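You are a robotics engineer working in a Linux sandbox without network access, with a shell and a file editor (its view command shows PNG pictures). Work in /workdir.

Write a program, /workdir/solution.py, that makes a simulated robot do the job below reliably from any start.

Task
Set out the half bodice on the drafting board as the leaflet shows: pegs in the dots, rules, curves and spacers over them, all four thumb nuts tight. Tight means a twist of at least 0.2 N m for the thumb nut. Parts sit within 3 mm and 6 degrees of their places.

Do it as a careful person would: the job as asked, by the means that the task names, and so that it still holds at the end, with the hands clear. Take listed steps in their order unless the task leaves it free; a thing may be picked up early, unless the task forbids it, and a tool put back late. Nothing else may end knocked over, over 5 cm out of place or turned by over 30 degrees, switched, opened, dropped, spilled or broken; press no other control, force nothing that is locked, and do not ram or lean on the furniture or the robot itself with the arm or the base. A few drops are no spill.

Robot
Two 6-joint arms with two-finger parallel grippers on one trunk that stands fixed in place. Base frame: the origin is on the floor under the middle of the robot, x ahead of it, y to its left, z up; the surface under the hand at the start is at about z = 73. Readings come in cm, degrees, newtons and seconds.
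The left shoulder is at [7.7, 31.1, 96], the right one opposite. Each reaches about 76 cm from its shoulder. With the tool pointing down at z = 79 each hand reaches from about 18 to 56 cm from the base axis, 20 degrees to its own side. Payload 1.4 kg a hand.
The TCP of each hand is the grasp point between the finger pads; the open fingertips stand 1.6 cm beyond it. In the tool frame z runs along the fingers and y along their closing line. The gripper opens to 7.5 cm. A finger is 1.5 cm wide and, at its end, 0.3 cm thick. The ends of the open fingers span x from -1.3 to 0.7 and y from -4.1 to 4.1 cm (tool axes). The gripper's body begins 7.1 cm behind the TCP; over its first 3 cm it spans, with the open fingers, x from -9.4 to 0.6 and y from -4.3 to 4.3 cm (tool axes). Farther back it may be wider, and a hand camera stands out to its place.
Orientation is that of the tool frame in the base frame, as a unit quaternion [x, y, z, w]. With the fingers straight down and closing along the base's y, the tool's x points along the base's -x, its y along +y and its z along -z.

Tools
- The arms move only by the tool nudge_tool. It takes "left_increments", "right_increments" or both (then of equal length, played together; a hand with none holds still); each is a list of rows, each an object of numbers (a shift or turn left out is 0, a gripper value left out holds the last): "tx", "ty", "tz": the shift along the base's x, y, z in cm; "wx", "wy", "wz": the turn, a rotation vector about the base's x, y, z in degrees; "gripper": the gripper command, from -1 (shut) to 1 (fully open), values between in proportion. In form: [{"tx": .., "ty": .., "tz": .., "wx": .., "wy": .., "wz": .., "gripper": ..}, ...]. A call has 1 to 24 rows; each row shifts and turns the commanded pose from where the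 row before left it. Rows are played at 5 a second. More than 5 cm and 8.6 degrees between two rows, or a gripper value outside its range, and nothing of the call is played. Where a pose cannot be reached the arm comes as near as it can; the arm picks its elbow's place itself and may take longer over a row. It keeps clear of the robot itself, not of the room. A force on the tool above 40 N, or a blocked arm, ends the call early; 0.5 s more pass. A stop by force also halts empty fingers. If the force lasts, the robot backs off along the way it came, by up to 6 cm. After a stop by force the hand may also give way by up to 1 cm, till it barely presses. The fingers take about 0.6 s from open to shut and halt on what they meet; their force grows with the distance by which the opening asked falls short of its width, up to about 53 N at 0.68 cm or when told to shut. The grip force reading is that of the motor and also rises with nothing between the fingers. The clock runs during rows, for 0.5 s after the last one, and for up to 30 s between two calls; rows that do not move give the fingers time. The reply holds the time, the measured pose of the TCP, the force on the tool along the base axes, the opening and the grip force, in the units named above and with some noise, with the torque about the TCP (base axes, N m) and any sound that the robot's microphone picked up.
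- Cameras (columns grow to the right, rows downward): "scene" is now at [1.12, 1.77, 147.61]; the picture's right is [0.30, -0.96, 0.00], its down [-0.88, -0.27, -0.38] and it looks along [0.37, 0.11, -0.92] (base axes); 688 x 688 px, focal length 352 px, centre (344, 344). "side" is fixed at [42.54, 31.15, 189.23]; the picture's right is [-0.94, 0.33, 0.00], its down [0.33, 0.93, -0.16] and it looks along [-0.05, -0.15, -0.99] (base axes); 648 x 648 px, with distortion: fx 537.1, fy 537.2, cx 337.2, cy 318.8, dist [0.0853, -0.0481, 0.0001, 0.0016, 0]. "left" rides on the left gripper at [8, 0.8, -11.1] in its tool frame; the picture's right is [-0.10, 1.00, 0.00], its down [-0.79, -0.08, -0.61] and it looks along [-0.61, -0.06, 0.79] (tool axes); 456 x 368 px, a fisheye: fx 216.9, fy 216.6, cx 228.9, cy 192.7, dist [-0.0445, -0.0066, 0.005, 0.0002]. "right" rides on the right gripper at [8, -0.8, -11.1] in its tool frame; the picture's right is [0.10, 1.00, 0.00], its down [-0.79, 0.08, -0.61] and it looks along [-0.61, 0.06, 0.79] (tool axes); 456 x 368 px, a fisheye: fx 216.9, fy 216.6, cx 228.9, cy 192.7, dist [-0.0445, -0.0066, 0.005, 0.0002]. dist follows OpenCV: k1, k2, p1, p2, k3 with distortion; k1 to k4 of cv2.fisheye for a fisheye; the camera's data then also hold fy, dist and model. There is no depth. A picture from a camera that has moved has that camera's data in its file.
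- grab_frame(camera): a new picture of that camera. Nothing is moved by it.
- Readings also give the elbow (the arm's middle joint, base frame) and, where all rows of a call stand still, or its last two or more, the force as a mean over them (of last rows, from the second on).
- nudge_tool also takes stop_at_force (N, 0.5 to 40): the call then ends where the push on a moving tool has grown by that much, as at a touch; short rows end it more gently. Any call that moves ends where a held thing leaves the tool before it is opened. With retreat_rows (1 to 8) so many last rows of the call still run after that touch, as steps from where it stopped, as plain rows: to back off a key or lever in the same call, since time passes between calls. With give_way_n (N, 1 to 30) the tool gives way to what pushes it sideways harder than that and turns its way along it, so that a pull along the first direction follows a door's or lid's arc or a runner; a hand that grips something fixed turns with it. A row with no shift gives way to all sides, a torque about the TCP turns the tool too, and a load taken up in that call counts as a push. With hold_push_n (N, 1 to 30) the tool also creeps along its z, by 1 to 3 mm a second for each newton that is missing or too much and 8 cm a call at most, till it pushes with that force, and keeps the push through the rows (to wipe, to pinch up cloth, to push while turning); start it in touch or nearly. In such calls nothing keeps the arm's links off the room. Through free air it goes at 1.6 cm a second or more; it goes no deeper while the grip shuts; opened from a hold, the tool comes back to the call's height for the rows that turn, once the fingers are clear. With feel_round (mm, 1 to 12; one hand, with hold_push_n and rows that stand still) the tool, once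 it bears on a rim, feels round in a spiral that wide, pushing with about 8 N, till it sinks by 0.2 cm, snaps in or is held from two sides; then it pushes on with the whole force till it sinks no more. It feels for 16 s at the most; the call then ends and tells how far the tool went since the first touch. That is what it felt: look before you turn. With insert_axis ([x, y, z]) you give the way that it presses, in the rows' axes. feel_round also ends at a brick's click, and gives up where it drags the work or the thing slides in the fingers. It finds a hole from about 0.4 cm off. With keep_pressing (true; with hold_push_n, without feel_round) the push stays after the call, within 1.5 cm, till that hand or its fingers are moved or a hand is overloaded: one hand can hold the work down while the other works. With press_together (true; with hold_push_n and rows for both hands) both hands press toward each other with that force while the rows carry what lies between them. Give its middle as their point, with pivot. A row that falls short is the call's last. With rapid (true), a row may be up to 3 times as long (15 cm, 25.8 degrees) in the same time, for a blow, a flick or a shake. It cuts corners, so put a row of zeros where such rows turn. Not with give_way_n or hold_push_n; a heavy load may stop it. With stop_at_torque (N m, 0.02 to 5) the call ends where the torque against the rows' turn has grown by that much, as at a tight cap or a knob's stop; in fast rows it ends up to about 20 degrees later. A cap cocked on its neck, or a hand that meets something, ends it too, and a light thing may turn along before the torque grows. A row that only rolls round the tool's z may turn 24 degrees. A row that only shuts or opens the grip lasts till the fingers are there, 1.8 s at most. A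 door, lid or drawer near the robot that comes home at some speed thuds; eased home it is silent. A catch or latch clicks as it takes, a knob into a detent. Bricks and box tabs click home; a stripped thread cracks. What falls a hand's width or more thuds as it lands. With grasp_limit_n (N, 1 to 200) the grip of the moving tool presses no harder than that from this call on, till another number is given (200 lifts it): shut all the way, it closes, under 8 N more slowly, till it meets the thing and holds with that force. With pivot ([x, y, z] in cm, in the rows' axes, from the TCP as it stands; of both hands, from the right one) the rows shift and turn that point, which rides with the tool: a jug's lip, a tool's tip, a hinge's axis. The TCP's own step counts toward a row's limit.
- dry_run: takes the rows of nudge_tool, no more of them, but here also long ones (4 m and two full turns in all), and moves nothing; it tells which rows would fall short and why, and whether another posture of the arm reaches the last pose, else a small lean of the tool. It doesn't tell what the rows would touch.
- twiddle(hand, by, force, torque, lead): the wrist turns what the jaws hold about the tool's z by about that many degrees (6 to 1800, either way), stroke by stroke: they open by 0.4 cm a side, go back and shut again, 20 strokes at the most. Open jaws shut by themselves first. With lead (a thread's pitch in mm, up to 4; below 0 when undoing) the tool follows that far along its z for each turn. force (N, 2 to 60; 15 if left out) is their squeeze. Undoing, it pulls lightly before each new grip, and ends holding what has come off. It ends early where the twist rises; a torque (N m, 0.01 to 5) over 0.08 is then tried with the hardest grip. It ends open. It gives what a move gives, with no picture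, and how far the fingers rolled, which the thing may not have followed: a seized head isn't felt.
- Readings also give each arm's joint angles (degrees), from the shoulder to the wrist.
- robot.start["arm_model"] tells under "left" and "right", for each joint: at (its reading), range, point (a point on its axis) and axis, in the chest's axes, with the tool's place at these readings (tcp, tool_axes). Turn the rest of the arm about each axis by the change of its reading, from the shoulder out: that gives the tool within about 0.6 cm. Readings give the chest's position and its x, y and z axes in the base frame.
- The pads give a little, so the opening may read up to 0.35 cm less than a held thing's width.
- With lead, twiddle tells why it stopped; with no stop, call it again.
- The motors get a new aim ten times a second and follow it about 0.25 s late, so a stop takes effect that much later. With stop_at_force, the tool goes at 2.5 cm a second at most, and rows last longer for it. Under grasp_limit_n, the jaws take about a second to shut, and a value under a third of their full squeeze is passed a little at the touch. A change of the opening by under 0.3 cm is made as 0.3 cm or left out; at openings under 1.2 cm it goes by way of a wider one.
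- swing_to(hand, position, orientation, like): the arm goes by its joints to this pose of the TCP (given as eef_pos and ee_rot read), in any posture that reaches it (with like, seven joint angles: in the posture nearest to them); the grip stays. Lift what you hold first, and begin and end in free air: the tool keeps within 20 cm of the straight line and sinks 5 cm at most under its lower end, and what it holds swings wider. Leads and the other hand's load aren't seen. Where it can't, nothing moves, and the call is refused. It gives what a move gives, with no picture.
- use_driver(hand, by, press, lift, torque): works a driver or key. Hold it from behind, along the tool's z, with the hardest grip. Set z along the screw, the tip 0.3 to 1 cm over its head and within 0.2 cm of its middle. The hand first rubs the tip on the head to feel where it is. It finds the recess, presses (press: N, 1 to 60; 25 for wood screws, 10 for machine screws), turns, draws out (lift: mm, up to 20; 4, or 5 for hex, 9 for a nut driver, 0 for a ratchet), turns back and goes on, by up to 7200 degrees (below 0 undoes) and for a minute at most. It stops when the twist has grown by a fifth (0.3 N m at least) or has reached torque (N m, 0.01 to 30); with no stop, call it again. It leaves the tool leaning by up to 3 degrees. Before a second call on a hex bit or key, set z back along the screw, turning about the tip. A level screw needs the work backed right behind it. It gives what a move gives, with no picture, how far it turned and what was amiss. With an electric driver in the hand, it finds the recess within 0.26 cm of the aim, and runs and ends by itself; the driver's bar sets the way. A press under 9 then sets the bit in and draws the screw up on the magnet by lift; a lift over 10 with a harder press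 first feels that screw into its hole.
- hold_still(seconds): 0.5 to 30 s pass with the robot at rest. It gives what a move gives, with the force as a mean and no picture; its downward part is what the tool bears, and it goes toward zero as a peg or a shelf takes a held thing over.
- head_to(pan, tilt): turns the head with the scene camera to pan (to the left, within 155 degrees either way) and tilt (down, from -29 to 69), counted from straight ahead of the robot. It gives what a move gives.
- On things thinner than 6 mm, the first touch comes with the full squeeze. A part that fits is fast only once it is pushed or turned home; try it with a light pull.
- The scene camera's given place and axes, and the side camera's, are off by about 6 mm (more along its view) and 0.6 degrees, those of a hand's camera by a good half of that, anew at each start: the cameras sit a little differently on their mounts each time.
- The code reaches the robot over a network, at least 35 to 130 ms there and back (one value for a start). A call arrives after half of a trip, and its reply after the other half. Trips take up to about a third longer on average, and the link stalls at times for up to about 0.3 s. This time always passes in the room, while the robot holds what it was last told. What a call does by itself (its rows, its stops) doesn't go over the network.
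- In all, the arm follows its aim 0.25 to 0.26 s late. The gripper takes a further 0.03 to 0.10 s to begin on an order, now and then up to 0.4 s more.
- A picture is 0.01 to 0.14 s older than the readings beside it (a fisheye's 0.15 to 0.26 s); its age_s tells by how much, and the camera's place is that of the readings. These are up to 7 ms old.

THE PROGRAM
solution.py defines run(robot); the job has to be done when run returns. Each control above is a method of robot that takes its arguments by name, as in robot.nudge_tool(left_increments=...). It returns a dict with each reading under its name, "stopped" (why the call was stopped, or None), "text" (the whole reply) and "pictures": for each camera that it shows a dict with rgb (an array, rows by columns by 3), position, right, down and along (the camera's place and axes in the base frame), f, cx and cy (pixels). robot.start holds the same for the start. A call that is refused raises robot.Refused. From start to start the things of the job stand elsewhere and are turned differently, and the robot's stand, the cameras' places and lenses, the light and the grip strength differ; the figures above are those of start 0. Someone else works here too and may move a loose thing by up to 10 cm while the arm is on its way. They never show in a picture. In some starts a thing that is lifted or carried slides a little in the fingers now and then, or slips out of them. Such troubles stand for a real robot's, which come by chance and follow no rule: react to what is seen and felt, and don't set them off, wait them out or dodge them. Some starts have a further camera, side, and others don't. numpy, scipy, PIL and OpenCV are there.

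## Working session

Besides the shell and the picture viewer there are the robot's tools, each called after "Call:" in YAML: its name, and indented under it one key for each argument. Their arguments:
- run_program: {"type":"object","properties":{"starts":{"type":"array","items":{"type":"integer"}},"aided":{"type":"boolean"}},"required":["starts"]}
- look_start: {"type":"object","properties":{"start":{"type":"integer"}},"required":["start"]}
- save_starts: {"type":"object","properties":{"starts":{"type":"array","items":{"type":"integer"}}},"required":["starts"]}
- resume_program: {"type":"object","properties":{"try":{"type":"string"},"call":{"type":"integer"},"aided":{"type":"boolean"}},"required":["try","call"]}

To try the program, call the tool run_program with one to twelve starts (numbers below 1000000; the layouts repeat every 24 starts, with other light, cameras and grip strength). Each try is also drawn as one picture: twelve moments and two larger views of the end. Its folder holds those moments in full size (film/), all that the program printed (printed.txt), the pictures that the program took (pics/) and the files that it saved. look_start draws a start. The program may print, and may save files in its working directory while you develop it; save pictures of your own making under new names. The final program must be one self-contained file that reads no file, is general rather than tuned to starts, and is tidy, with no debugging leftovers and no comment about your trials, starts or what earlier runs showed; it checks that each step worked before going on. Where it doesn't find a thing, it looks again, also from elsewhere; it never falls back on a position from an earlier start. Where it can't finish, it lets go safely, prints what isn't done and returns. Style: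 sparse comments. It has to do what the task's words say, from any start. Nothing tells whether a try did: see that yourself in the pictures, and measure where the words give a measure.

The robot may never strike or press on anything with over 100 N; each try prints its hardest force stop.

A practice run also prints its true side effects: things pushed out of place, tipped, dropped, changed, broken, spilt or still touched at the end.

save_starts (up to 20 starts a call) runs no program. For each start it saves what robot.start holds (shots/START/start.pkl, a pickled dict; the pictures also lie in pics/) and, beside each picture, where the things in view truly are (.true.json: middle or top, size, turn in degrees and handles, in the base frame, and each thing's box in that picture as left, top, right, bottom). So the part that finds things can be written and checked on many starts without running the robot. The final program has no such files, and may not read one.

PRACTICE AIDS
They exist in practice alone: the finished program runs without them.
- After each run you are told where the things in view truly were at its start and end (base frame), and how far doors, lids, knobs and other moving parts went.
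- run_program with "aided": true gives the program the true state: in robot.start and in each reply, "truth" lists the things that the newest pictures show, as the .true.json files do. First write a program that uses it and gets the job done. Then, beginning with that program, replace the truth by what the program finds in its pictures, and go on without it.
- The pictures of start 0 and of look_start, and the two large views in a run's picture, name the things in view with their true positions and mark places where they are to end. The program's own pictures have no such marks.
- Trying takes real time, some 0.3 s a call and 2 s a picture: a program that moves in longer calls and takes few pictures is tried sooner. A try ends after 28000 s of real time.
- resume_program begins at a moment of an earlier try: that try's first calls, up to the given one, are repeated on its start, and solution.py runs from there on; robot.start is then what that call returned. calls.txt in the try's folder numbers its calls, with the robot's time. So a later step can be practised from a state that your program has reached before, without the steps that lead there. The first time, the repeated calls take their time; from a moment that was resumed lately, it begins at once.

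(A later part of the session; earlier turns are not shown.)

```bash
cd /workdir && cat src/g_plan.py
```

```text
# ---------------------------------------------------------------- choosing grips

TILTS = rad([-20, -10, 0, 10, 20, 28, 35, 42, 48, 51, 54])
NUT_HOLD = 0.55
# The leans in which a round thing may be let go, and what each costs.
LANDINGS = {PEG: {0: 0, 180: 0, 90: 10}, SPACER: {0: 0, 180: 0, 20: 1, 160: 1, 40: 4, 140: 4},
            NUT: {0: 0, 10: 1, 20: 4, 90: 10, 100: 13}}


def hand_over(tilt):
    """The tool's pose with the fingertips on the ground and the pads around the origin."""
    R = pointing(0, tilt)
    middle = R @ (np.interp(deg(tilt), (-22, 0, 45), (TIP_BACK, 0, TIP_FRONT)), 0, TIP_Z)
    lowest = min((R @ (x, 0, TIP_Z))[2] for x in (TIP_FRONT, TIP_BACK))
    return pose(R, (-middle[0], 0, -lowest))


def grips(shape):
    """Tool poses in the part's frame, and what each costs."""
    hands = np.array([hand_over(tilt) for tilt in TILTS])
    costs = (deg(TILTS) / 22) ** 2 + 1.0 * (TILTS < 0) + 0.5 * np.maximum(deg(TILTS) - 48, 0)
    if shape is PEG:
        return np.vstack([lift(RACK_TOP - PEG_IN_RACK) @ hands, lift(TOP - TABLE + 0.2) @ hands]), np.r_[costs, costs + 8]
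    if shape.round:
        short = np.array([0.2, 0.4])
        return np.vstack([hands, shift(vec(-short, 0, 0)) @ hands[-1]]), np.r_[costs, costs[-1] + 15 * short]
    off_centre = norm(shape.spine, axis=1)
    bend = np.abs(np.gradient(np.unwrap(shape.headings))) / 0.5
    by_hole = norm(shape.spine[:, None] - shape.holes, axis=2).min(1)
    k = np.flatnonzero((off_centre < 7) & (bend < 0.25) & (by_hole > 0.9))[::2]
    ways = [0] if shape.reversible else [0, np.pi]
    spots = np.concatenate([flat(*shape.spine[k].T, shape.headings[k] + way) for way in ways])
    spot_costs = np.tile((off_centre[k] / 3) ** 2 + 5 * bend[k] + 0.5 * (by_hole[k] < 2), len(ways))
    return (spots[:, None] @ hands).reshape(-1, 4, 4), (spot_costs[:, None] + costs).ravel()


def turns(shape):
    """The turns that leave the part looking the same."""
    return flat(0, 0, 0, rad(np.arange(0, 360, 10 if shape.round else 180 if shape.reversible else 360)))


def gape(shape):
    return shape.width + (1.6 if shape is PEG else 1.0)


def pose_costs(arm, relief, T, opening):
    """What it costs to come straight down to each of the poses T."""
    shape, T = T.shape[:-2], T.reshape(-1, 4, 4)
    costs = np.full(len(T), np.inf)
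    k = np.flatnonzero(slack(arm.solve(T, 0)) > -8)
    if len(k):
        q = arm.solve(T[k], 2)
        high = lift(np.maximum(CARRY + 1.6 - T[k, 2, 3], 2)) @ T[k]
        over = arm.solve(high, 2)
        room, straight = np.minimum(slack(q), slack(over)), np.maximum(56 - deg(np.minimum(q, over)[:, 2]), 0) / 8
        k, q, room, straight = (a[room > 0] for a in (k, q, room, straight))
    if len(k):
        costs[k] = relief.crowding(T[k], opening) + 3 / (1 + room / 3) + straight + 0.3 * q[:, 5] ** 2 + 2 * q[:, 4] ** 2
    return costs.reshape(shape)


def grip_costs(arm, relief, shape, places, G, opening):
    """For each place of the part and each grip: the cost, and the part's pose turned to suit."""
    turned = places[..., None, :, :] @ turns(shape)
    costs = pose_costs(arm, relief, turned[..., None, :, :] @ G, opening)
    return costs.min(-2), np.take_along_axis(turned, costs.argmin(-2)[..., None, None], -3)


def round_nut(seat, yaw, grip, height=NUT_HOLD):
    """The tool's pose round a nut that stands at that height over its seat."""
    return flat(*seat[:3, 3], yaw) @ lift(height) @ grip


def turning_room(arm, relief, seat, grip):
    """The longest row of yaws, clockwise, through which the hand can turn a nut."""
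    x, y = seat[:2, 3] - arm.foot[:2]
    yaws = np.arctan2(y, x) + rad(np.arange(100, -101, -5))
    T = round_nut(seat, yaws, grip)
    free = np.isfinite(relief.crowding(T, gape(NUT))) & (off_plate(apply(T, BODY)) > 1.3)
    free &= np.minimum(slack(arm.solve(T)), slack(arm.solve(lift(2) @ T))) > 4
    return max((row[good] for row, good in zip(*(np.split(a, np.flatnonzero(~free)) for a in (yaws, free)))), key=len)


def put_costs(arm, relief, shape, goal, G):
    """The same for the goal. A rule may lean on its pins so that the hand clears the plate; a nut needs room to turn."""
    if shape is NUT:
        rooms = [turning_room(arm, relief, goal, grip) for grip in G]
        ends = np.array([flat(*goal[:3, 3], yaws[max(len(yaws) // 2 - 6, 0)] if len(yaws) else 0) for yaws in rooms])
        strokes = np.array([40 / len(yaws) if len(yaws) > 6 else np.inf for yaws in rooms])
        return strokes + (deg(tilt_of(G)) / 8) ** 2 + pose_costs(arm, relief, ends @ G, gape(NUT)), ends
    leans = np.zeros(1) if shape.round else np.array([0, -4, 4, -7, 7])
    first, axis = shape.holes[0], unit(shape.holes[-1] - shape.holes[0])
    goals = goal @ shift(first) @ pose(rot(np.outer(rad(leans), axis))) @ shift(-first)
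    costs, ends = grip_costs(arm, relief, shape, goals, G, shape.width + 0.7)
    costs += (leans[:, None] / 4) ** 2 + (deg(tilt_of(G)) / 22) ** 2
    return costs.min(0), ends[costs.argmin(0), np.arange(len(G))]


class Leg:
    """One move of a part: the arm, the tool's pose in the part's frame, the part's pose at both ends.

    It seats the part, lays it down for a new grip ("relay") or drags it with a fingertip to where it can be gripped.
    """

    def __init__(self, kind, cost, arm, grip, start, end):
        self.kind, self.cost, self.arm, self.grip, self.start, self.end = kind, cost, arm, grip, start, end


def resting_places(board, relief, shape, room=0.0):
    """Bare spots of the board where a part can be laid down for a new grip."""
    yaws = [0] if shape.round else rad(np.arange(0, 180 if shape.reversible else 360, 22.5))
    x, y, yaw = grid(np.arange(-15, 20, 2.5), np.arange(-6, 10, 2.5), yaws).T
    places = board @ flat(x, y, 0, yaw)
    X = apply(places, np.vstack([shape.outline[::2], shape.holes, ring(0, room, 12)[0]]))
    dots = norm(places[:, None, :3, 3] - apply(board, list(DOTS.values())), axis=2).min(1)
    return places[(relief.depth(X, 3) < 0.1) & (dots > shape.round * (room + 1.5))]


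def side_costs(arm, relief, shape, T):
    """The costs of tool poses round a thing that lies askew, and how far each has to be raised off the ground."""
    rise = np.maximum(relief.depth(apply(T, finger_points(gape(shape), FINGER[:1])), 0), 0)
    usable = (np.abs(T[..., 2, 1]) < 0.05) & (np.abs(deg(tilt_of(T)) - 5) < 48) & (rise < 0.45)
    costs = np.full(rise.shape, np.inf)
    costs[usable] = pose_costs(arm, relief, (lift(rise) @ T)[usable], gape(shape)) + ((deg(tilt_of(T[usable])) - 5) / 30) ** 2
    return costs, rise


def rightings(arms, relief, board, thing):
    """Ways to turn a round thing about the jaws' closing line and lay it on the board: upright, or on its side for a second turn."""
    shape = thing.shape
    offset, pitch = grid((-1.1, 0, 1.1) if shape is PEG else (0,), rad(np.arange(0, 360, 6))).T
    hands = lift(offset) @ shift(shape.middle) @ pose(pointing(0, pitch)) @ shift(-PAD[0])
    starts = thing.pose @ turns(shape)
    spots = resting_places(board, relief, shape, 2.0)
    spots = (spots[::len(spots) // 24 + 1, None] @ turns(shape)[::2]).reshape(-1, 4, 4)
    steep = shift(shape.middle) @ pose(pointing(0, rad(-42))) @ shift(-PAD[0])
    for lean, penalty in LANDINGS[shape].items() if len(spots) else ():
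        ends = spots @ tipped(shape, rad(lean))
        if penalty >= 10:
            penalty += np.min([side_costs(arm, relief, shape, ends @ steep)[0] for arm in arms] + [0 * ends[:, 0, 0] + 30], 0)
        for arm in arms:
            picks, rise = side_costs(arm, relief, shape, starts[:, None] @ hands)
            for j in np.flatnonzero(np.isfinite(picks).any(0)):
                i = picks[:, j].argmin()
                grip = inv(starts[i]) @ lift(rise[i, j]) @ starts[i] @ hands[j]
                for flip in flat(0, 0, 0, np.array([0, np.pi]) if lean % 180 else [0]):
                    puts, clear = side_costs(arm, relief, shape, ends @ flip @ grip)
                    k = np.argmin(puts + penalty)
                    cost = picks[i, j] + (puts + penalty)[k] + 2 * abs(offset[j]) + 3 * rise[i, j]
                    yield Leg("relay", cost, arm, grip, starts[i], lift(clear[k]) @ ends[k] @ flip)


def plan(arms, relief, board, thing, goal):
    """The first leg of the cheapest way to bring a thing to goal, directly or by way of the board."""
    shape, tumbled = thing.shape, askew(thing.pose)
    if tumbled and shape.round:
        for legs in (rightings(arms, relief, board, thing), drags(arms, relief, thing)):
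            best = min(legs, key=lambda leg: leg.cost, default=None)
            if best is not None and np.isfinite(best.cost):
                return best
        return None
    G, own = grips(shape)
    G = lift(0.15 * tumbled) @ G
    picks = {arm: grip_costs(arm, relief, shape, thing.pose, G, gape(shape)) for arm in arms}
    puts = {arm: put_costs(arm, relief, shape, goal, G) for arm in arms}
    legs = []
    for arm in arms:
        costs = own + picks[arm][0] + puts[arm][0] + 40 * tumbled
        k = costs.argmin()
        legs.append(Leg("seat", costs[k], arm, G[k], picks[arm][1][k], puts[arm][1][k]))
    if shape is not PEG and min(leg.cost for leg in legs) > 8:
        places = resting_places(board, relief, shape)
        onward = np.full(len(places), 60.0)
        for arm in arms:
            costs = own + puts[arm][0]
            k = promising(costs, G)
            if len(k) and len(places):
                onward = np.minimum(onward, (costs[k] + grip_costs(arm, relief, shape, places, G[k], gape(shape))[0]).min(1))
        keep = np.argsort(onward + 0.1 * norm(places[:, :3, 3] - board[:3, 3], axis=1))[:200]
        for arm in arms:
            costs = own + picks[arm][0]
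            k = promising(costs, G)
            if len(k) and len(keep):
                there, ends = grip_costs(arm, relief, shape, places[keep], G[k], gape(shape))
                total = 5 + costs[k] + there + onward[keep, None]
                i, j = np.unravel_index(total.argmin(), total.shape)
                legs.append(Leg("relay", total[i, j], arm, G[k[j]], picks[arm][1][k[j]], ends[i, j]))
    best, ease = min(legs, key=lambda leg: leg.cost), min((own + picks[arm][0]).min() for arm in arms)
    if shape is not PEG and (np.isinf(best.cost) or ease > 9 and shape is not NUT):
        drag = min(drags(arms, relief, thing), key=lambda leg: leg.cost, default=best)
        if drag.cost < ease + 3 or np.isinf(best.cost):
            best, drag.cost = drag, drag.cost + 20
    return best if np.isfinite(best.cost) else None


def drags(arms, relief, thing):
    """Ways to drag a thing over free ground, with the shut fingers' lowest corner on its top."""
    shape, start = thing.shape, thing.pose
    heights = apply(start, shape.hull)[:, 2]
    top = apply(start, shape.middle if shape.round else shape.spine[norm(shape.spine, axis=1).argmin()] + shape.height * UP)
    level = flat(*top[:2], heights.min(), 0) if shape.round else start
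    top[2] = heights.max() if shape.round else top[2]
    ways = np.concatenate([ring(0, length, 16)[0] for length in (3, 6, 9)])
    swept = apply(shift(np.linspace(0.2, 1, 9)[:, None, None] * ways) @ level, shape.outline[::2])
    ways = ways[relief.depth(swept, 1).max(0) < 0.1]
    if not len(ways):
        return
    G, own = grips(shape)
    k = np.argsort(own)[:40]
    onward = np.min([own[k] + grip_costs(arm, relief, shape, shift(ways) @ level, G[k], gape(shape))[0] for arm in arms], (0, 2))
    best = np.argsort(onward + 0.1 * norm(ways, axis=1))[:12]
    ways, onward = ways[best], onward[best]
    yaw, lean, spin = rad(grid(np.arange(-90, 91, 15), (15, 25, 35, 43, 50, 56), np.arange(-75, 76, 25))).T
    for arm in arms:
        R = pointing(np.arctan2(*(top - arm.foot)[1::-1]) + yaw, lean) @ about(2, spin)
        corners = apply(pose(R), finger_points(0, FINGER[:1]))
        weights = np.exp(-20 * corners[..., 2:])
        T = pose(R, top - (weights * corners).sum(1) / weights.sum(1))
        costs = pose_costs(arm, relief, T, 0) + (deg(lean) / 50) ** 2
        k = np.argsort(costs)[:30]
        on_the_way = pose_costs(arm, relief, shift(np.array([0.3, 0.65, 1])[:, None, None, None] * ways[:, None]) @ T[k], 0)
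        total = (costs[k] + on_the_way.mean(0)) / 2 + onward[:, None]
        i, j = np.unravel_index(total.argmin(), total.shape)
        yield Leg("drag", total[i, j], arm, inv(start) @ T[k[j]], start, shift(ways[i]) @ start)


def promising(costs, G):
    """The cheapest few grips, no two of them much alike."""
    chosen = []
    for k in np.argsort(costs)[:np.isfinite(costs).sum()]:
        if len(chosen) < 8 and all(norm(G[k, :3, 3] - G[j, :3, 3]) / 2 + norm(G[k, :3, :3] - G[j, :3, :3]) * 2.5 > 1 for j in chosen):
            chosen.append(k)
    return np.array(chosen, int)
```

```bash
cd /workdir && cat src/h_stock.py
```

```text
# ---------------------------------------------------------------- finding the loose things

def find_pegs(picture, centre, radius):
    """Likely poses of upright pegs round centre, the best first."""
    side = unit(np.cross(UP, picture.place[:3, 3] - centre))
    shaft = np.outer(np.linspace(1.9, 4.3, 7), UP)
    ends = np.outer((0.2, 0.7, 5.0, 5.4), UP)
    X = np.vstack([shaft - 0.15 * side, shaft + 0.15 * side, shaft - 0.75 * side, shaft + 0.75 * side, ends])
    weights = np.r_[[1 / 14] * 14, [-1 / 18] * 18]
    steps = np.arange(-radius, radius, 0.15)
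    places = centre + vec(steps[:, None], steps, 0)
    gold = np.minimum(picture.colour(GOLD, True) / 0.2, 1) * picture.open
    score = (picture.sample(gold, picture.pixel(places[:, :, None] + X)) @ weights).astype(np.float32)
    score = cv2.GaussianBlur(score, (0, 0), 1)
    return [shift(places[p]) for p in summits(score, 17, 0.35)]


def right_way_round(picture, shape, T):
    """Turn a rule end for end if its middle hole shows at the other place."""
    if shape.lopsided:
        spots = apply(T, np.array([1, -1])[:, None, None] * (shape.holes[1] + ring(0, 0.2, 6)[0]) + UP * THICK)
        beside = spots + 0.8 * (T @ flat(0, 0, 0, shape.headings[0]))[:3, 1] * np.array([1, -1] * 3)[:, None]
        level = picture.sample(picture.grey, picture.pixel(spots)) / (picture.sample(picture.grey, picture.pixel(beside)) + 1)
        here, there = level.mean(1)
        if picture.shows(spots).all() and there < min(here - 0.1, 0.85):
            return T @ flat(0, 0, 0, np.pi)
    return T


def least_share(shape):
    """How much of a thing's outline has to be made out."""
    return {PEG: 0.32, SPACER: 0.32, NUT: 0.42}.get(shape, 0.5)


def best_fits(views, shape, guesses, doubt, reaches):
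    fits = [fit_part(views, shape, T, shift(apply(T, shape.middle)), doubt, reaches) for T in guesses]
    note("fits", [(round(float(share), 2), count, int(deg(lean_of(T)))) for T, share, count in fits])  #D
    return best_first((count, T) for T, share, count in fits if share > least_share(shape) and count > 25)[:1]


def fallen_slabs(views, shape, site, relief):
    guesses = [T for view in views for z in (TABLE, TABLE + 1.4, TOP + 0.6) for _, T in find_slabs(view, shape, square(site, 11), z)[:1]]
    return best_fits(views, shape, guesses, (0.2, 0.2, 0.1, 1.5, 1.5, 1.5), (14, 10, 6, 4, 2.5, 1.5))


def fallen_pegs(views, shape, site, relief):
    """A peg in any attitude: the line on which most lies of what all views show as narrow and gold."""
    step = 0.2
    steps = np.arange(-9, 9, step)
    X = vec(site[0, 3] + steps[:, None, None], site[1, 3] + steps[:, None], np.arange(TABLE - 1, TOP + 6, step))
    gold, seen = [], []
    for view in views:
        image = cv2.morphologyEx(np.minimum(view.colour(GOLD, True) / 0.2, 1), cv2.MORPH_TOPHAT, np.ones((17, 17)))
        seen.append(relief.shown(view, X))
        gold.append(np.where(seen[-1], view.sample(image, view.pixel(X)), 1))
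    solid = gaussian_filter(np.min(gold, 0) * np.minimum(np.sum(seen, 0) / 2, 1) ** 2 * (relief.height(X) < X[..., 2]), 1.2)
    cells = np.transpose(np.unravel_index(np.argsort(-solid, axis=None)[:1500], solid.shape))
    R = np.array([about(2, yaw) @ about(1, lean) for lean in rad(np.arange(0, 91, 9))
                  for yaw in np.linspace(0, 2 * np.pi, 1 + int(40 * np.sin(lean)), endpoint=False)])
    score = 0
    for along in np.linspace(-2, 2, 9) / step:
        at = np.rint(cells[:, None] + along * R[:, :, 2]).astype(int).clip(0, np.array(solid.shape) - 1)
        score = score + solid[at[..., 0], at[..., 1], at[..., 2]] / 9
    i, j = np.unravel_index(score.argmax(), score.shape)
    note("hull", score.max(), X[tuple(cells[i])], R[j][:, 2])  #D
    guesses = [pose(R[j], X[tuple(cells[i])]) @ shift(-shape.middle)] if score.max() > 0.2 else []
    return best_fits(views, shape, guesses, (0.15, 0.15, 0.15, 0.3, 0.3, 0.5), (4, 2.5, 1.5))


def likeness(fields, shape, T, relief):
    """How well the edges and the colour of a nut or spacer at T show in the views, each of which may be off by some pixels."""
    slips = grid(*[np.arange(-5, 5.1, 0.5)] * 2)
    total, count, colours = 0, 20, []
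    for view, field in fields.items():
        X, D = shape.creases(view.eye(T))
        shown = relief.shown(view, apply(T, X))
        if shown.sum() > 5:
            uv, _, n = view.edge_axes(T, X[shown], D[shown])
            scores = np.sum(view.sample(field, uv + slips[:, None]) * np.c_[n[:, 0] ** 2 - n[:, 1] ** 2, 2 * n.prod(1)], (1, 2))
            best = np.argmax(scores * (1 - 0.003 * np.sum(slips ** 2, 1)))
            total, count = total + scores[best], count + shown.sum()
            rgb = view.sample(view.rgb, view.pixel(apply(T, 0.7 * X[shown] + 0.3 * shape.middle)) + slips[best])
            colours += list(np.ptp(rgb, axis=1) > 0.2 * (rgb.mean(1) + 20))
    return (total / count + 0.03 * (np.sin(lean_of(T)) < 0.01)) * np.mean(np.r_[colours, shape is NUT] == (shape is NUT))


def fallen_discs(views, shape, site, relief):
    """For each spot that looks like a nut or spacer, its likeliest attitude."""
    spots, found = [], []
    for view in views:
        for T in disc_spots(view, shape, square(site, 11), TABLE + 1)[:5]:
            eye = view.place[:3, 3]
            ray = eye + np.outer(np.arange(8, 50, 0.1), unit(T[:3, 3] + 0.6 * shape.height * UP - eye))
            spot = ray[np.argmax(ray[:, 2] < relief.height(ray) + 0.8)]
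            spot[2] = relief.height(spot)
            if all(norm(spot - other) > 0.8 for other in spots):
                spots.append(spot)
    attitudes = [flat(0, 0, 0, yaw) @ tipped(shape, lean) for lean in rad(np.arange(0, 181 if shape is NUT else 91, 30))
                 for yaw in rad(np.arange(0, 360, 30 if np.sin(lean) > 0.1 else 360))]
    match, fields = rim_matcher(views, shape), {view: view.edge_field() for view in views}
    for spot in spots:
        guesses = [T for _, T in best_first(hit for A in attitudes for hit in match(shift(spot) @ A, 0.8, 0.13)[:1])]
        poses = [T for T in guesses if np.sin(lean_of(T)) < 0.1]
        poses += [fit_part(views, shape, T, shift(apply(T, shape.middle)), (0.15, 0.15, 0.15, 0.3, 0.3, 0.05), (4, 2.5, 1.5))[0]
                  for T in guesses[:4] if np.sin(lean_of(T)) > 0.1]
        found += best_first((likeness(fields, shape, T, relief), T) for T in poses)[:1]
    note("discs", [(round(float(s), 2), apply(T, shape.middle), int(deg(lean_of(T)))) for s, T in best_first(found)])  #D
    return [(score, T) for score, T in found if score > 0.33]


def come_to_rest(shape, T, relief):
    """A measured pose, made level and set on the ground where it is nearly so. A round thing's y is made level."""
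    middle, axis = apply(T, shape.middle), T[:3, 2] * (1 if shape is NUT else np.sign(T[2, 2]))
    lean = np.arccos(axis[2].clip(-1, 1))
    if shape.round:
        square_lean = np.pi / 2 * round(2 * lean / np.pi)
        lean = square_lean if abs(lean - square_lean) < rad(8 if shape is PEG else 12) else lean
        T = pose(about(2, np.arctan2(axis[1], axis[0])) @ about(1, lean), middle) @ shift(-shape.middle)
    X = apply(T, shape.hull)
    grounds = np.r_[relief.height(X), relief.height(X) - 1.4] if shape is PEG and lean == 0 else relief.height(X)
    ground = grounds[np.abs(grounds - X[:, 2].min()).argmin()]
    if lean == 0 if shape.round else np.abs(apply(T, shape.outline)[:, 2] - ground).max() < 0.25:
        return levelled(T, ground)
    return lift(ground - X[:, 2].min()) @ T if shape.round and abs(ground - X[:, 2].min()) < 0.5 else T


def find_fallen(views, shape, site, relief):
    """Poses of such things round site, however they lie, from several views."""
    finder, poses = fallen_pegs if shape is PEG else fallen_discs if shape.round else fallen_slabs, []
    for _, T in best_first(finder(views, shape, site, relief)):
        if all(norm(apply(T, shape.middle) - apply(other, shape.middle)) > 0.8 * shape.width for other in poses):
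            poses.append(come_to_rest(shape, T, relief))
    return poses


class Stock(Table):
    def __init__(self, robot):
        super().__init__(robot)
        self.things = [Thing(name, shape) for name, (shape, _) in PARTS.items()]
        for name, shape, count in (("peg", PEG, 5), ("nut", NUT, 4), ("spacer", SPACER, 3)):
            self.things += [Thing(name, shape) for _ in range(count)]
        self.letdowns, self.mishaps = [], []

    def loose(self, shape):
        return [thing for thing in self.things if thing.shape is shape and thing.place is None]

    def doubts(self, shape, T):
        """How often such a thing was looked for at T in vain."""
        return sum(sought is shape and apart(T, spot) < 1.5 for sought, spot in self.letdowns)

    def on_board(self, T):
        return (np.abs((inv(self.board) @ T)[:2, 3]) < BOARD[2, :2]).all()

    def spot_lying(self, picture, shape):
        """Poses of such things on the table or on the board, the likeliest first."""
        everything = picture.open.copy()
        hide_prism(picture, apply(self.board, BOARD), TOP - 0.5, TOP)
        find = find_discs if shape.round else find_slabs
        found = find(picture, shape, WORK_AREA, TABLE)
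        picture.open = everything - picture.open
        found += [(score, T) for score, T in find(picture, shape, WORK_AREA, TOP) if self.on_board(T)
                  and norm(apply(self.board, list(PINS.values()))[:, :2] - T[:2, 3], axis=1).min() > 1.2]
        picture.open = everything
        found = [(score - 0.1 * self.doubts(shape, T), T) for score, T in found]
        return [T for score, T in best_first(found) if score > (0.7 if shape is NUT else 0.45)]

    def locate(self, picture, things):
        shape = things[0].shape
        for thing in things:
            thing.pose = None
        for thing, T in zip(things, self.spot_lying(picture, shape)):
            T = fit_part([picture], shape, T, T, (1e-4, 1e-4, 0.03, 0.3, 0.3, 1e-3), (2, 1.5))[0]
            thing.pose = right_way_round(picture, shape, T)
            hide_thing(picture, shape, T, -0.1)

    def take_stock(self):
        """Find all that is not yet in its place, with the head camera."""
        picture = self.scene()
        self.follow_board(picture)
        hide_prism(picture, apply(self.leaflet, LEAFLET), TABLE, LEAFLET_TOP)
        for thing in self.things:
            if thing.place is not None or thing.traced:
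                hide_thing(picture, thing.shape, thing.pose)
        for shape in [shape for shape, _ in PARTS.values()] + [PEG, NUT, SPACER]:
            things = [thing for thing in self.loose(shape) if not thing.traced]
            if shape is PEG:
                self.spot_rack(picture)
            elif things:
                self.locate(picture, things)
        note("stock", [(t.name, None if t.pose is None else t.pose[:3, 3]) for t in self.things if t.place is None])  #D

    def spot_rack(self, picture):
        rack = find_rack(picture)
        if rack is None:
            return
        if self.rack is not None and rack[:3, 0] @ self.rack[:3, 0] < 0:
            rack = rack @ flat(0, 0, 0, np.pi)
        for k, peg in enumerate(thing for thing in self.things if thing.shape is PEG):
            if not peg.lifted:
                peg.pose = shift(apply(rack, (4.0 * k - 8, 0, PEG_IN_RACK - TABLE)))
        self.rack = rack
        hide_prism(picture, apply(rack, RACK * (1, 0.8, 1)), TABLE + 1, RACK_TOP + (1.5 if self.loose(PEG) else 0))

    def nudge_rack(self, step, measured):
        self.rack = step @ self.rack
        for peg in self.loose(PEG):
            if peg is not measured and not peg.lifted and peg.pose is not None:
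                peg.pose = step @ peg.pose

    def lose(self, thing, T):
        """Note that a thing may lie anywhere near T now, and in any attitude."""
        thing.pose, thing.place, thing.traced = None, None, False
        self.mishaps.append((thing.shape, T))

    def views_of(self, site):
        """Up to three hand pictures of a place, from different sides."""
        yaw, tilt, far = grid(rad(np.arange(0, 360, 15)), rad((-15, 0, 15, 28, 40)), (21, 27)).T
        past_fingers = unit(vec(-1, 0, 4))
        T = flat(*site[:2, 3], TOP, yaw) @ pose(pointing(0, tilt)) @ shift(-LENS - np.outer(far, past_fingers))
        sides, relief, tours = move(T[:, :3, :3], past_fingers), self.relief(), []
        for arm in self.arms:
            cramped = np.maximum(PLATE_X - apply(T, BODY)[..., 0].min(1), 0)
            costs, total, chosen = pose_costs(arm, relief, T, 7.5) + (tilt / 0.4) ** 2 + far / 3 + 2 * cramped, arm.parked, []
            while len(chosen) < 3 and np.isfinite(costs).any():
                chosen.append(costs.argmin())
                total += costs.min() - 100
                gaps = norm(sides - sides[chosen[-1]], axis=1)
                costs = costs + np.where(gaps < 0.15, np.inf, 60 * np.maximum(0.6 - gaps, 0) ** 2)
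            tours.append((total, arm, T[chosen]))
        _, arm, tour = min(tours, key=lambda tour: tour[0])
        views = []
        for T in tour:
            self.travel(arm, T, 7.5)
            arm.hold()
            views.append(arm.look())
        return views

    def look_round(self, shape, site):
        """Look closely for such things near site. Tells whether one was found that had been missing."""
        missing = [thing for thing in self.loose(shape) if thing.pose is None]
        views = self.views_of(site) if missing or shape is not PEG else []
        if views and shape is PEG and not missing[0].lifted:
            self.spot_rack(views[0])
        elif len(views) > 1:
            for thing in self.things:
                if thing.shape is shape and thing.pose is not None and (shape is PEG or thing.place is not None):
                    for view in views:
                        hide_thing(view, shape, thing.pose, 0)
            for view in views: note("round", view, None, None)  #D
            checkpoint(self); NOTES.append(("site", CLOCK["calls"], site, None, self.loose(shape)[0].name, None))  #D
            for T in find_fallen(views, shape, site, self.relief(*self.loose(shape))):
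                self.assign(shape, right_way_round(views[0], shape, T))
        return any(thing.pose is not None for thing in missing)

    def assign(self, shape, T):
        """Take T for the thing that was thought to be there, else for a missing one."""
        near = [thing for thing in self.loose(shape) if thing.pose is not None and apart(thing.pose, T) < 2 and shape is not PEG]
        for thing in (near + [thing for thing in self.loose(shape) if thing.pose is None])[:1]:
            thing.pose, thing.traced = T, True
            note("FOUND", thing.name, apply(T, shape.middle), T[2, 3], "lean", deg(lean_of(T)), "yaw", deg(yaw_of(T))); truth_note(thing.name)  #D

    def hunt(self, shape):
        """Go over the table with the hand cameras for a thing that the head camera does not show."""
        lost = min(self.loose(shape), key=lambda thing: thing.pose is not None)
        last = self.board if lost.pose is None else lost.pose
        lost.pose, lost.traced = None, False
        sites = flat(*grid((28, 45, 62), range(-45, 82, 17)).T, TABLE, 0)
        if not any(self.look_round(shape, site) for site in sorted([last, *sites], key=lambda T: apart(T, last))):
            self.letdowns = []

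    def sight(self, arm, thing, search):
        """Measure a loose thing with the hand camera. Someone may have moved it, a rule even along itself."""
        picture, shape, known = arm.look(), thing.shape, thing.pose
        if not thing.traced:
            self.hide_known(picture, only_placed=True)
        z, guesses = known[2, 3], []
        doubt = (rad(0.2), rad(0.2), 1e-4 if shape.round else 0.04, 0.4, 0.4, {NUT: 0.2, SPACER: 0.1}.get(shape, 0.03))
        floor = z + (1.5 if shape is PEG else -0.1)
        if askew(known):
            doubt, floor = (rad(0.5), rad(0.5), rad(2), 0.3, 0.3, 0.03), 0
        elif not shape.round:
            guesses = [T for _, T in find_slabs(picture, shape, square(known, 11), z, yaw_of(known) + rad(np.arange(-30, 31, 3)))[:3]]
        elif search and shape is PEG:
            guesses = find_pegs(picture, known[:3, 3], 3)
        elif shape is SPACER:
            guesses = [T for _, T in rim_matcher([picture], shape)(known, 3)[:3]]
        elif search:
            guesses = [T for _, T in find_discs(picture, shape, square(known, 4), z)[:3]]
        others, fits = [other.pose for other in self.loose(shape) if other.pose is not None], []
        for guess in sorted(guesses, key=lambda T: apart(T, known))[:3] + [known]:
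            if all(apart(guess, other) >= apart(guess, known) for other in others):
                frame = flat(*apply(guess, shape.middle), yaw_of(guess))
                T, share, count = fit_part([picture], shape, guess, frame, doubt, (6, 4, 2.5, 1.5), floor)
                note("sight", picture, thing, T, share, count, "moved", (T[:2, 3] - known[:2, 3]) * 10, deg(wrap(yaw_of(T) - yaw_of(known))))  #D
                if share > least_share(shape) and count >= 7:
                    fits.append((count * (1.25 - 0.25 / share) + 4 * (apart(T, known) < 0.7), T))
                    if shape.round:
                        break
        if not fits:
            self.letdowns.append((shape, known))
            self.lose(thing, known)
            raise Trouble(f"the {thing.name} is not where it was")
        T = best_first(fits)[0][1]
        thing.pose = right_way_round(picture, shape, T if askew(known) else levelled(T, z))
        if shape is PEG and search and not thing.lifted:
            self.nudge_rack(shift((thing.pose - known)[:3, 3]), thing)
```

```bash
cd /workdir && cat src/e_arm.py; cat devnote.py; cat exp22.py
```

```text
# ---------------------------------------------------------------- moving

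# What the readings miss: joint offsets, sag under gravity, the foot's lean and place, the camera's mount.
USUAL_ERRORS = np.r_[np.zeros(6), 0.006, 0.018, 0.14, np.zeros(11)]
DOWN = np.eye(6)[1]
ERROR_SPREAD = np.r_[rad([0.8, 1, 1.2, 3, 1.5, 3]), 0.004, 0.012, 0.07, rad([0.4, 0.7]), 1.5, 1, 0.7, rad([0.35] * 3), 0.3, 0.3, 0.6]


class Arm:
    """One arm: its readings, a calibrated model of where it truly is, and aims that take up its joints' friction."""

    def __init__(self, robot, hand):
        self.robot, self.hand = robot, hand
        start = robot.start
        self.side = 1 if hand == "left" else -1
        self.foot = np.array(start["arm_model"][hand]["point"][0]) * (1, 1, 0) + start["chest position"]
        self.q = np.zeros(6)
        self.read(start)
        self.aim = self.reading
        self.given_mount = inv(self.reading) @ Picture(start["pictures"][hand]).place
        self.set_errors(USUAL_ERRORS)
        self.bias, self.wrist_lag = np.zeros(6), FRICTION.copy()
        self.parked = self.astray = False
        self.load = self.gripped = self.origin = None

    def read(self, reply):
        h, s = self.hand, -self.side
        self.reply = reply
        self.opening = reply[h + "_gripper_width"]
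        self.reading = pose(Rotation.from_quat(reply[h + "_ee_rot"]).as_matrix(), reply[h + "_eef_pos"])
        q = rad((np.array(reply[h + "_joint angles"])[[0, 1, 3, 4, 5, 6]] - (0, 0, 0, 0, 90, 0)) * (s, 1, 1, 1, s, s))
        J = jacobian(q, np.zeros((1, 3)))[0]
        miss = self.reading[:3, 3] - self.foot - chain(q)[2][:3, 3]
        q += J.T @ np.linalg.solve(J @ J.T + 100 * np.eye(3), miss)
        self.q = np.clip(self.q, q - BACKLASH, q + BACKLASH)

    def set_errors(self, x):
        self.errors = x
        self.stand = pose(rot([x[9], x[10], 0]), self.foot + x[11:14])
        self.mount = self.given_mount @ pose(rot(x[14:17]), x[17:20])

    def sag(self, q):
        axes, places, T = chain(q)
        shoulder, elbow, wrist = (places[..., j, :] for j in (1, 2, 3))
        masses = [(shoulder + elbow) / 2, elbow, wrist, T[..., :3, 3] - 11 * T[..., :3, 2] - 4 * T[..., :3, 0]]
        out = self.errors[:6] + 0 * q
        for j, weights in ((1, (1.0, 0.8, 1.1, 0.9)), (2, (0, 0, 1.1, 0.9)), (3, (0, 0, 0, 0.9))):
            lever = sum(w * (m - places[..., j, :]) for w, m in zip(weights, masses))
            out[..., j] += self.errors[5 + j] * np.sum(np.cross(UP, lever) * axes[..., j, :], -1) / 100
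        return out

    def true(self, q):
        return self.stand @ chain(q + self.sag(q))[2]

    def solve(self, T, rounds=3):
        q = exact = unchain(inv(self.stand) @ T)
        for _ in range(rounds):
            q = exact - self.sag(q)
        return q

    @property
    def tool(self):
        return self.true(self.q)

    def calibrate(self, views, board, board_doubt):
        """Fit the errors to views of the board and of the fingertips, some of them in touch with the board.

        Gives the board's pose and how many views agree.
        """
        Q, seen = np.array([v.q for v in views]), np.array([v.board for v in views])
        tips = [(fingertip(v.opening, side), uv) for v in views for side, uv in v.tips if uv is not None]
        usual = np.r_[USUAL_ERRORS, board[:2, 3], yaw_of(board)]
        spread = np.r_[ERROR_SPREAD, board_doubt, board_doubt, board_doubt / 80]

        def misses(x):
            self.set_errors(x[:-3])
            D = inv(self.true(Q) @ self.mount) @ flat(x[-3], x[-2], TOP, x[-1]) @ inv(seen)
            at_tips = [(views[0].project(apply(inv(self.mount), X)) - uv) / 0.5 for X, uv in tips]
            touches = [lowest_corner(inv(self.mount @ v.board), v.opening) / 0.04 for v in views if v.touching]
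            return np.concatenate([D[:, :3, 3].ravel() / 0.05, deg(rotvec(D[:, :3, :3])).ravel() / 0.1, *at_tips, touches])

        def costs(z):
            m = misses(usual + z * spread)
            drift = (self.true(Q) - chain(Q)[2])[:, :3, 3].mean(0) - self.foot
            return np.r_[np.sign(m) * 2 * np.sqrt(np.log1p(m * m / 4)), z, drift / 0.5]

        x = usual + spread * least_squares(costs, (np.r_[self.errors, usual[-3:]] - usual) / spread).x
        agree = norm(misses(x)[:3 * len(views)].reshape(-1, 3), axis=1) < 4
        return flat(x[-3], x[-2], TOP, x[-1]), agree.sum()

    def send(self, aims, opening=None, regrip=None, **options):
        """Play joint aims; with regrip the jaws open that wide for them and shut again. False if the robot stopped on the way."""
        if self.astray:
            self.find_aim()
        rows, stride = [], 3 if options.get("rapid") else 1
        for A in shift(self.foot) @ chain(np.asarray(aims))[2]:
            step = np.r_[A[:3, 3] - self.aim[:3, 3], deg(rotvec(A[:3, :3] @ self.aim[:3, :3].T))]
            n = int(max(norm(step[:3]) / 4.9, norm(step[3:]) / 8.5) / stride) + 1
            step = np.round(step / n, 2)
            rows += [dict(zip(("tx", "ty", "tz", "wx", "wy", "wz"), map(float, step))) for _ in range(n)]
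            self.aim = pose(rot(n * rad(step[3:])) @ self.aim[:3, :3], self.aim[:3, 3] + n * step[:3])
        if opening is not None:
            rows[0]["gripper"] = float(np.clip(opening / 3.75 - 1, -1, 1))
        if regrip is not None:
            rows = [{"gripper": regrip / 3.75 - 1}, *rows, {"gripper": -1.0}]
        for k in range(0, len(rows), 24):
            reply = self.robot.nudge_tool(**{self.hand + "_increments": rows[k:k + 24]}, **options)
            cut_short = bool(reply["stopped"]) or "out of reach" in reply["text"]
            if cut_short:
                note("SHORT", k, len(rows), [l for l in reply["text"].split("\n") if not l.startswith(("left_", "right_", "chest", "head", "time"))], deg(self.q).round())  #D
                break
        self.read(reply)
        if cut_short:
            self.aim, self.astray = self.reading, "torque" not in (reply["stopped"] or "")
            if self.load is not None and "left the tool" in (reply["stopped"] or ""):
                raise Trouble(f"the {self.load[0].name} slipped out of the fingers")
        return not cut_short

    def find_aim(self):
        """After a call was cut short the commanded pose is only roughly known: set it anew."""
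        goal = shift(self.foot) @ chain(self.q + self.bias)[2]
        try:
            self.robot.swing_to(hand=self.hand, position=goal[:3, 3].tolist(),
                                orientation=Rotation.from_matrix(goal[:3, :3]).as_quat().tolist())
            self.aim, self.astray = goal, False
        except self.robot.Refused:
            note("NO SWING")  #D
            self.aim = self.reading

    def follow(self, path, rest=2, free=True, **options):
        """Play joint targets, each aim leading its joint by the friction in the direction it travels."""
        at, run, aims = self.q, np.zeros(6), []
        for q in path:
            step = np.where(np.abs(q - at) > rad(0.06), q - at, 0)
            at, run = at + step, np.where(step * run < 0, 0, run) + step
            aims.append(q + self.bias + np.sign(run) * FRICTION)
            self.q = np.clip(self.q, q - rad(0.7), q + rad(0.7))
        done = self.send(aims + aims[-1:] * rest, **options)
        if done and rest and free:
            self.bias += 0.5 * (np.abs(run) > rad(1.2)) * np.clip(path[-1] - self.q, -rad(0.8), rad(0.8))
            self.bias = self.bias.clip(-rad(2), rad(2))
        return done

    def line(self, T, speed=2.0, **options):
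        A = self.tool
        span = max(norm(T[:3, 3] - A[:3, 3]), deg(norm(rotvec(T[:3, :3] @ A[:3, :3].T))) / 3) / speed
        return self.follow(self.solve(between(A, T, eased(int(1.5 * span) + 2))), **options)

    def hold(self, rows=2, **options):
        """Stand still with the aims in the middle of the friction."""
        return self.send([self.q + self.bias] * rows, **options)

    def raised(self, T, gap, points):
        """The pose from which the shoulder alone lowers points of the tool's frame by gap, so that the tool comes to T."""
        q = self.solve(T)
        return self.true(q + DOWN * gap / jacobian(q, points)[:, 2, 1].mean())

    def arc_misses(self, q, points, targets):
        """By how much points of the tool's frame would pass their targets if the shoulder alone lowered them."""
        for _ in range(2):
            way = jacobian(q, points)[:, :, 1]
            off = apply(self.true(q), points) - targets
            turn = -off[:, 2:] / way[:, 2:]
            q = q + DOWN * turn.mean()
        return (off + way * turn)[:, :2]

    def wrist_step(self, points, targets):
        """The wrist's turns that mend those misses, how far each moves the points, and how far all together do."""
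        miss = self.arc_misses(self.q, points, targets).ravel()
        J = np.stack([self.arc_misses(self.q + 1e-3 * e, points, targets).ravel() - miss for e in np.eye(6)[3:]], 1) * 1e3
        step = -np.linalg.solve(J.T @ J + np.diag([1, 1, 1 if len(points) > 1 else 1e4]), J.T @ miss)
        return step, norm((J * step).reshape(-1, 2, 3), axis=1).max(0), norm((J @ step).reshape(-1, 2), axis=1).max()

    def trim(self, points, targets, within):
        """Mend the misses by the wrist. A joint sticks under a small step, so it backs off and lands anew till it is right."""
        for _ in range(12):
            step, effects, miss = self.wrist_step(points, targets)
            if miss < within or np.abs(step).max() > rad(2):
                break
            moving = np.r_[0, 0, 0, effects >= min(0.65 * within, effects.max())]
            goal = self.q + moving * np.r_[0, 0, 0, step]
            back, home = goal + self.bias - moving * (FRICTION + rad(2.2)), goal + self.bias + moving * self.wrist_lag
            self.q = self.q - moving * rad(3)
            self.send([back, back, home, home, home])
            self.wrist_lag += 0.3 * moving * np.clip(goal - self.q, -rad(0.5), rad(0.5))

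    def dip(self, point, z, force=4.0):
        """Lower a point of the tool's frame to height z by the shoulder alone, pressing lightly. Gives its height."""
        lever = -jacobian(self.q, [point])[0, 2, 1]
        spare = force * lever / STIFFNESS[1]
        height = apply(self.tool, point)[2]
        for _ in range(6):
            turn = max(min((height - z) / lever, spare + 0.4 / lever), spare)
            self.follow(self.q + np.outer((0.4, 0.7, 1), DOWN * turn), rest=1, free=False)
            before, height = height, apply(self.tool, point)[2]
            if height < z + 0.15 or height > before - 0.07:
                break
        return height

    def touch(self, z):
        """Set the fingertips down lightly on a surface at about height z. Gives how far over z they stop."""
        corners = finger_points(self.opening, FINGER[:1])
        corner = corners[apply(self.tool, corners)[:, 2].argmin()]
        return self.dip(corner, z - 0.8, force=2.5) - z

    def rock(self, point, sideways, down=3.0):
        """Press a point of the tool's frame down, and push it to and fro with the wrist in four directions."""
        J = jacobian(self.q, [point])[0]
        ways = apply(flat(0, 0, 0, yaw_of(self.tool)), [(1, 0, 0), (0, 1, 0), (0.7, 0.7, 0), (-0.7, 0.7, 0)])
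        forces = sideways * np.array([0.6, 1, 0.3, -0.3, -1, -0.6])[:, None] * ways[:, None]
        aims = []
        for force in forces.reshape(-1, 3):
            leads = np.outer(np.linspace(1, 0, 9), force * (1, 1, 0)) @ J - down * J[2]
            options = self.q + self.bias + leads / STIFFNESS + np.sign(leads) * FRICTION * (0, 1, 0, 1, 1, 1)
            room = off_plate(apply(shift(self.foot) @ chain(options)[2], BODY))
            aims.append(options[np.argmax(room >= min(0.7, room[-1]))])
        self.send(aims)

    def look(self):
        picture = Picture(self.robot.grab_frame(camera=self.hand)["pictures"][self.hand])
        tool = self.tool
        picture.q, picture.opening, picture.place = self.q, self.opening, tool @ self.mount
        for side in (-1, 1):
            for k in (0, 4, 6):
                picture.hide_hull(apply(tool, finger_points(self.opening, FINGER[k:k + (5 if k == 0 else 3)], [side])), 2)
        picture.hide_hull(apply(tool, np.vstack([HOUSING * (1, 1.3, 1), grid((-8, 0), (-4, 4), (-20,))])))
        return picture


import pickle,time,traceback,base64,zlib
np.set_printoptions(precision=2,suppress=True,linewidth=220)
W0=time.time();TRUTHS={};NOTES=[];GRABS=[];OUT=open('notes.txt','w');CLOCK={'calls':0,'pics':0,'t':0,'truth':{}}
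def note(tag,*a):
    a=list(a)
    if a and isinstance(a[0],Picture):
        p,thing,T=a[:3];NOTES.append((tag,p.number,p.place,cv2.imencode('.png',p.open)[1],thing and thing.name,None if T is None else T.copy()))
        a=['#%d'%p.number,thing.name if thing else '']+a[3:]
    print('c%d t%d w%d'%(CLOCK['calls'],CLOCK['t'],time.time()-W0),tag,*[('%.2f'%x if isinstance(x,(float,np.floating)) else x) for x in a],file=OUT,flush=True)
def truth_note(name):
    note('TRUTH',name,[(t['centre'],t['yaw'],t['tilt']) for t in CLOCK.get('last',[]) if name in t['name']])
class Spy:
    def __init__(s,r): s.r=r;s.start=r.start;s.Refused=r.Refused
    def __getattr__(s,n):
        f=getattr(s.r,n)
        def g(**k):
            r=f(**k);CLOCK['calls']+=1;CLOCK['t']=r.get('time_s',CLOCK['t'])
            if n=='grab_frame':
                CLOCK['pics']=CLOCK['calls'];GRABS.append(CLOCK['calls'])
                t=r.get('truth');CLOCK['last']=(t['things'] if isinstance(t,dict) else t) or [];TRUTHS[CLOCK['calls']]=CLOCK['last']

            if r.get('stopped'):note('STOP',r['stopped'])
            for line in r.get('text','').split('\n'):
                if 'sound' in line.lower() or 'heard' in line.lower(): note('SOUND',line)
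            if n=='twiddle': note('TW',[l for l in r['text'].split('\n') if not l.startswith(('left_','right_','chest','head'))])
            return r
        return g
_init=Picture.__init__
def _new(s,d): _init(s,d);s.number=CLOCK.get('pics',0)
Picture.__init__=_new
SHAPES={**{n:s for n,(s,_) in PARTS.items()},'peg':PEG,'nut':NUT,'spacer':SPACER}
CKS={}
def checkpoint(job):
    import copy
    def arm(a):
        d={k:v for k,v in a.__dict__.items() if k not in('robot','reply','load','send')}
        d['load']=a.load and (job.things.index(a.load[0]),a.load[1]);return d
    CKS[CLOCK['calls']]=copy.deepcopy(dict(arms=[arm(a) for a in job.arms],things=[{k:(v if k!='place' or v is None else STEPS.index(v)) for k,v in t.__dict__.items() if k!='shape'} for t in job.things],
        job={k:(v if k not in('letdowns','mishaps') else [([n for n in SHAPES if SHAPES[n] is a][0],b) for a,b in v]) for k,v in job.__dict__.items() if k not in('robot','arms','things')}))
    note('CHECKPOINT')
def restore(cls,robot,blob):
    calls,d=pickle.loads(zlib.decompress(base64.b64decode(blob)));CLOCK['calls']=calls
    job=cls.__new__(cls);job.__dict__.update(d['job']);job.letdowns=[(SHAPES[a],b) for a,b in job.letdowns];job.mishaps=[(SHAPES[a],b) for a,b in getattr(job,'mishaps',[])];job.robot=robot;job.things=[];job.arms=[]
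    for t in d['things']:
        x=Thing(t['name'],SHAPES[t['name']]);x.__dict__.update(t);x.place=None if x.place is None else STEPS[x.place];job.things.append(x)
    for a in d['arms']:
        x=Arm.__new__(Arm);x.astray=False;x.__dict__.update(a);x.robot=robot;x.reply=robot.start
        x.load=a['load'] and (job.things[a['load'][0]],a['load'][1]);job.arms.append(x)
    return job
def keep(job):
    checkpoint(job);pickle.dump(CKS,open('cks.pkl','wb'));pickle.dump((GRABS,NOTES,TRUTHS),open('notes.pkl','wb'))
# righting practice: the hand is tipped and opened, till the thing lies askew
class Skip(Exception): pass
DROP=[0];_co=Hands.carry_over;RNG=[None]
def carry_over(j,arm,T):
    thing=arm.load[0];rng=RNG[0]
    if askew(thing.pose): DROP[0]=0
    if not DROP[0]: return _co(j,arm,T)
    DROP[0]-=1;f=rng.choice([0,0.15,0.3,0.5,0.7])
    goal=lift(max(CARRY-underside(thing.shape,T),3))@T@inv(arm.load[1]);a,b=polar(arm,arm.tool),polar(arm,goal)
    c=a+f*(b-a);c[4]+=rad(30 if c[4]<0.3 else -30);c[2]+=2
    j.travel(arm,from_polar(arm,c))
    load,arm.load=arm.load,None
    arm.line(shift(3*unit((goal-arm.tool)[:3,3]*(1,1,0)))@arm.tool,opening=thing.shape.width+1)
    arm.hold(4,opening=0);arm.load=load;note('DROP',thing.name,f,(arm.tool@load[1])[:3,3])
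    raise Trouble('dropped')
Hands.carry_over=carry_over
_seat=Hands.seat
def seat(j,leg,thing,place):
    if thing.shape is NUT:
        j.carry_over(leg.arm,leg.end);j.inspect(leg.arm,j.board);j.lay_down(leg.arm,leg.arm.origin);thing.shape=DONE_NUT;raise Skip()
    _seat(j,leg,thing,place)
Hands.seat=seat
import copy;DONE_NUT=copy.copy(NUT)
def choose(self,place):
    things=[t for t in self.loose(place.shape) if t.pose is not None];things=[t for t in things if askew(t.pose)] or [t for t in things if t.lifted] or things
    options=[(plan(self.arms,self.relief(t),self.board,t,self.board@place.pose),t) for t in things]
    if things and all(l is None for l,_ in options): note('NOPLAN',[(t.pose[:3,3],deg(lean_of(t.pose))) for t in things]);things[0].shape=copy.copy(things[0].shape);raise Skip()
    return min([o for o in options if o[0] is not None],key=lambda o:o[0].cost,default=(None,None))
Job.choose=choose
_ck=checkpoint;_note=note;NT=[0,0]
def note(tag,*a):
    _note(tag,*a);NT[0]+=tag=='TROUBLE' and 'dropped' not in str(a) or tag=='PLAN' and 0.3
def checkpoint(job):
    _ck(job)
    if not NT[1] and (time.time()-W0>WALL or NT[0]>=6): NT[1]=1;raise Skip()
def run(robot):
    robot=Spy(robot);j=Job(robot);RNG[0]=np.random.default_rng(int(abs(robot.start['left_eef_pos'][0])*100)+SEED)
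    try:
        j.survey();j.take_stock()
        for k,p in TODO:
            if time.time()-W0>WALL: break
            DROP[0]=p;NT[:]=0,0
            try: j.set_out(STEPS[k]);note('SET',k)
            except (Skip,Trouble) as e:
                note('SKIP' if NT[1] else 'NUTOK' if isinstance(e,Skip) else 'FAILED',k,e);NT[1]=1;j.mishaps=[];j.clear_hands()
                for t in j.loose(STEPS[k].shape):
                    if t.lifted: t.shape=copy.copy(t.shape);t.traced=t.pose is not None
        NT[1]=1;j.scene()
    except Exception: note('EXC',traceback.format_exc())
    note('cpu',time.process_time());NT[1]=1;keep(j)
WALL=1100;SEED=0
TODO=[(0,2),(1,2),(16,3),(17,3),(8,2)]
```

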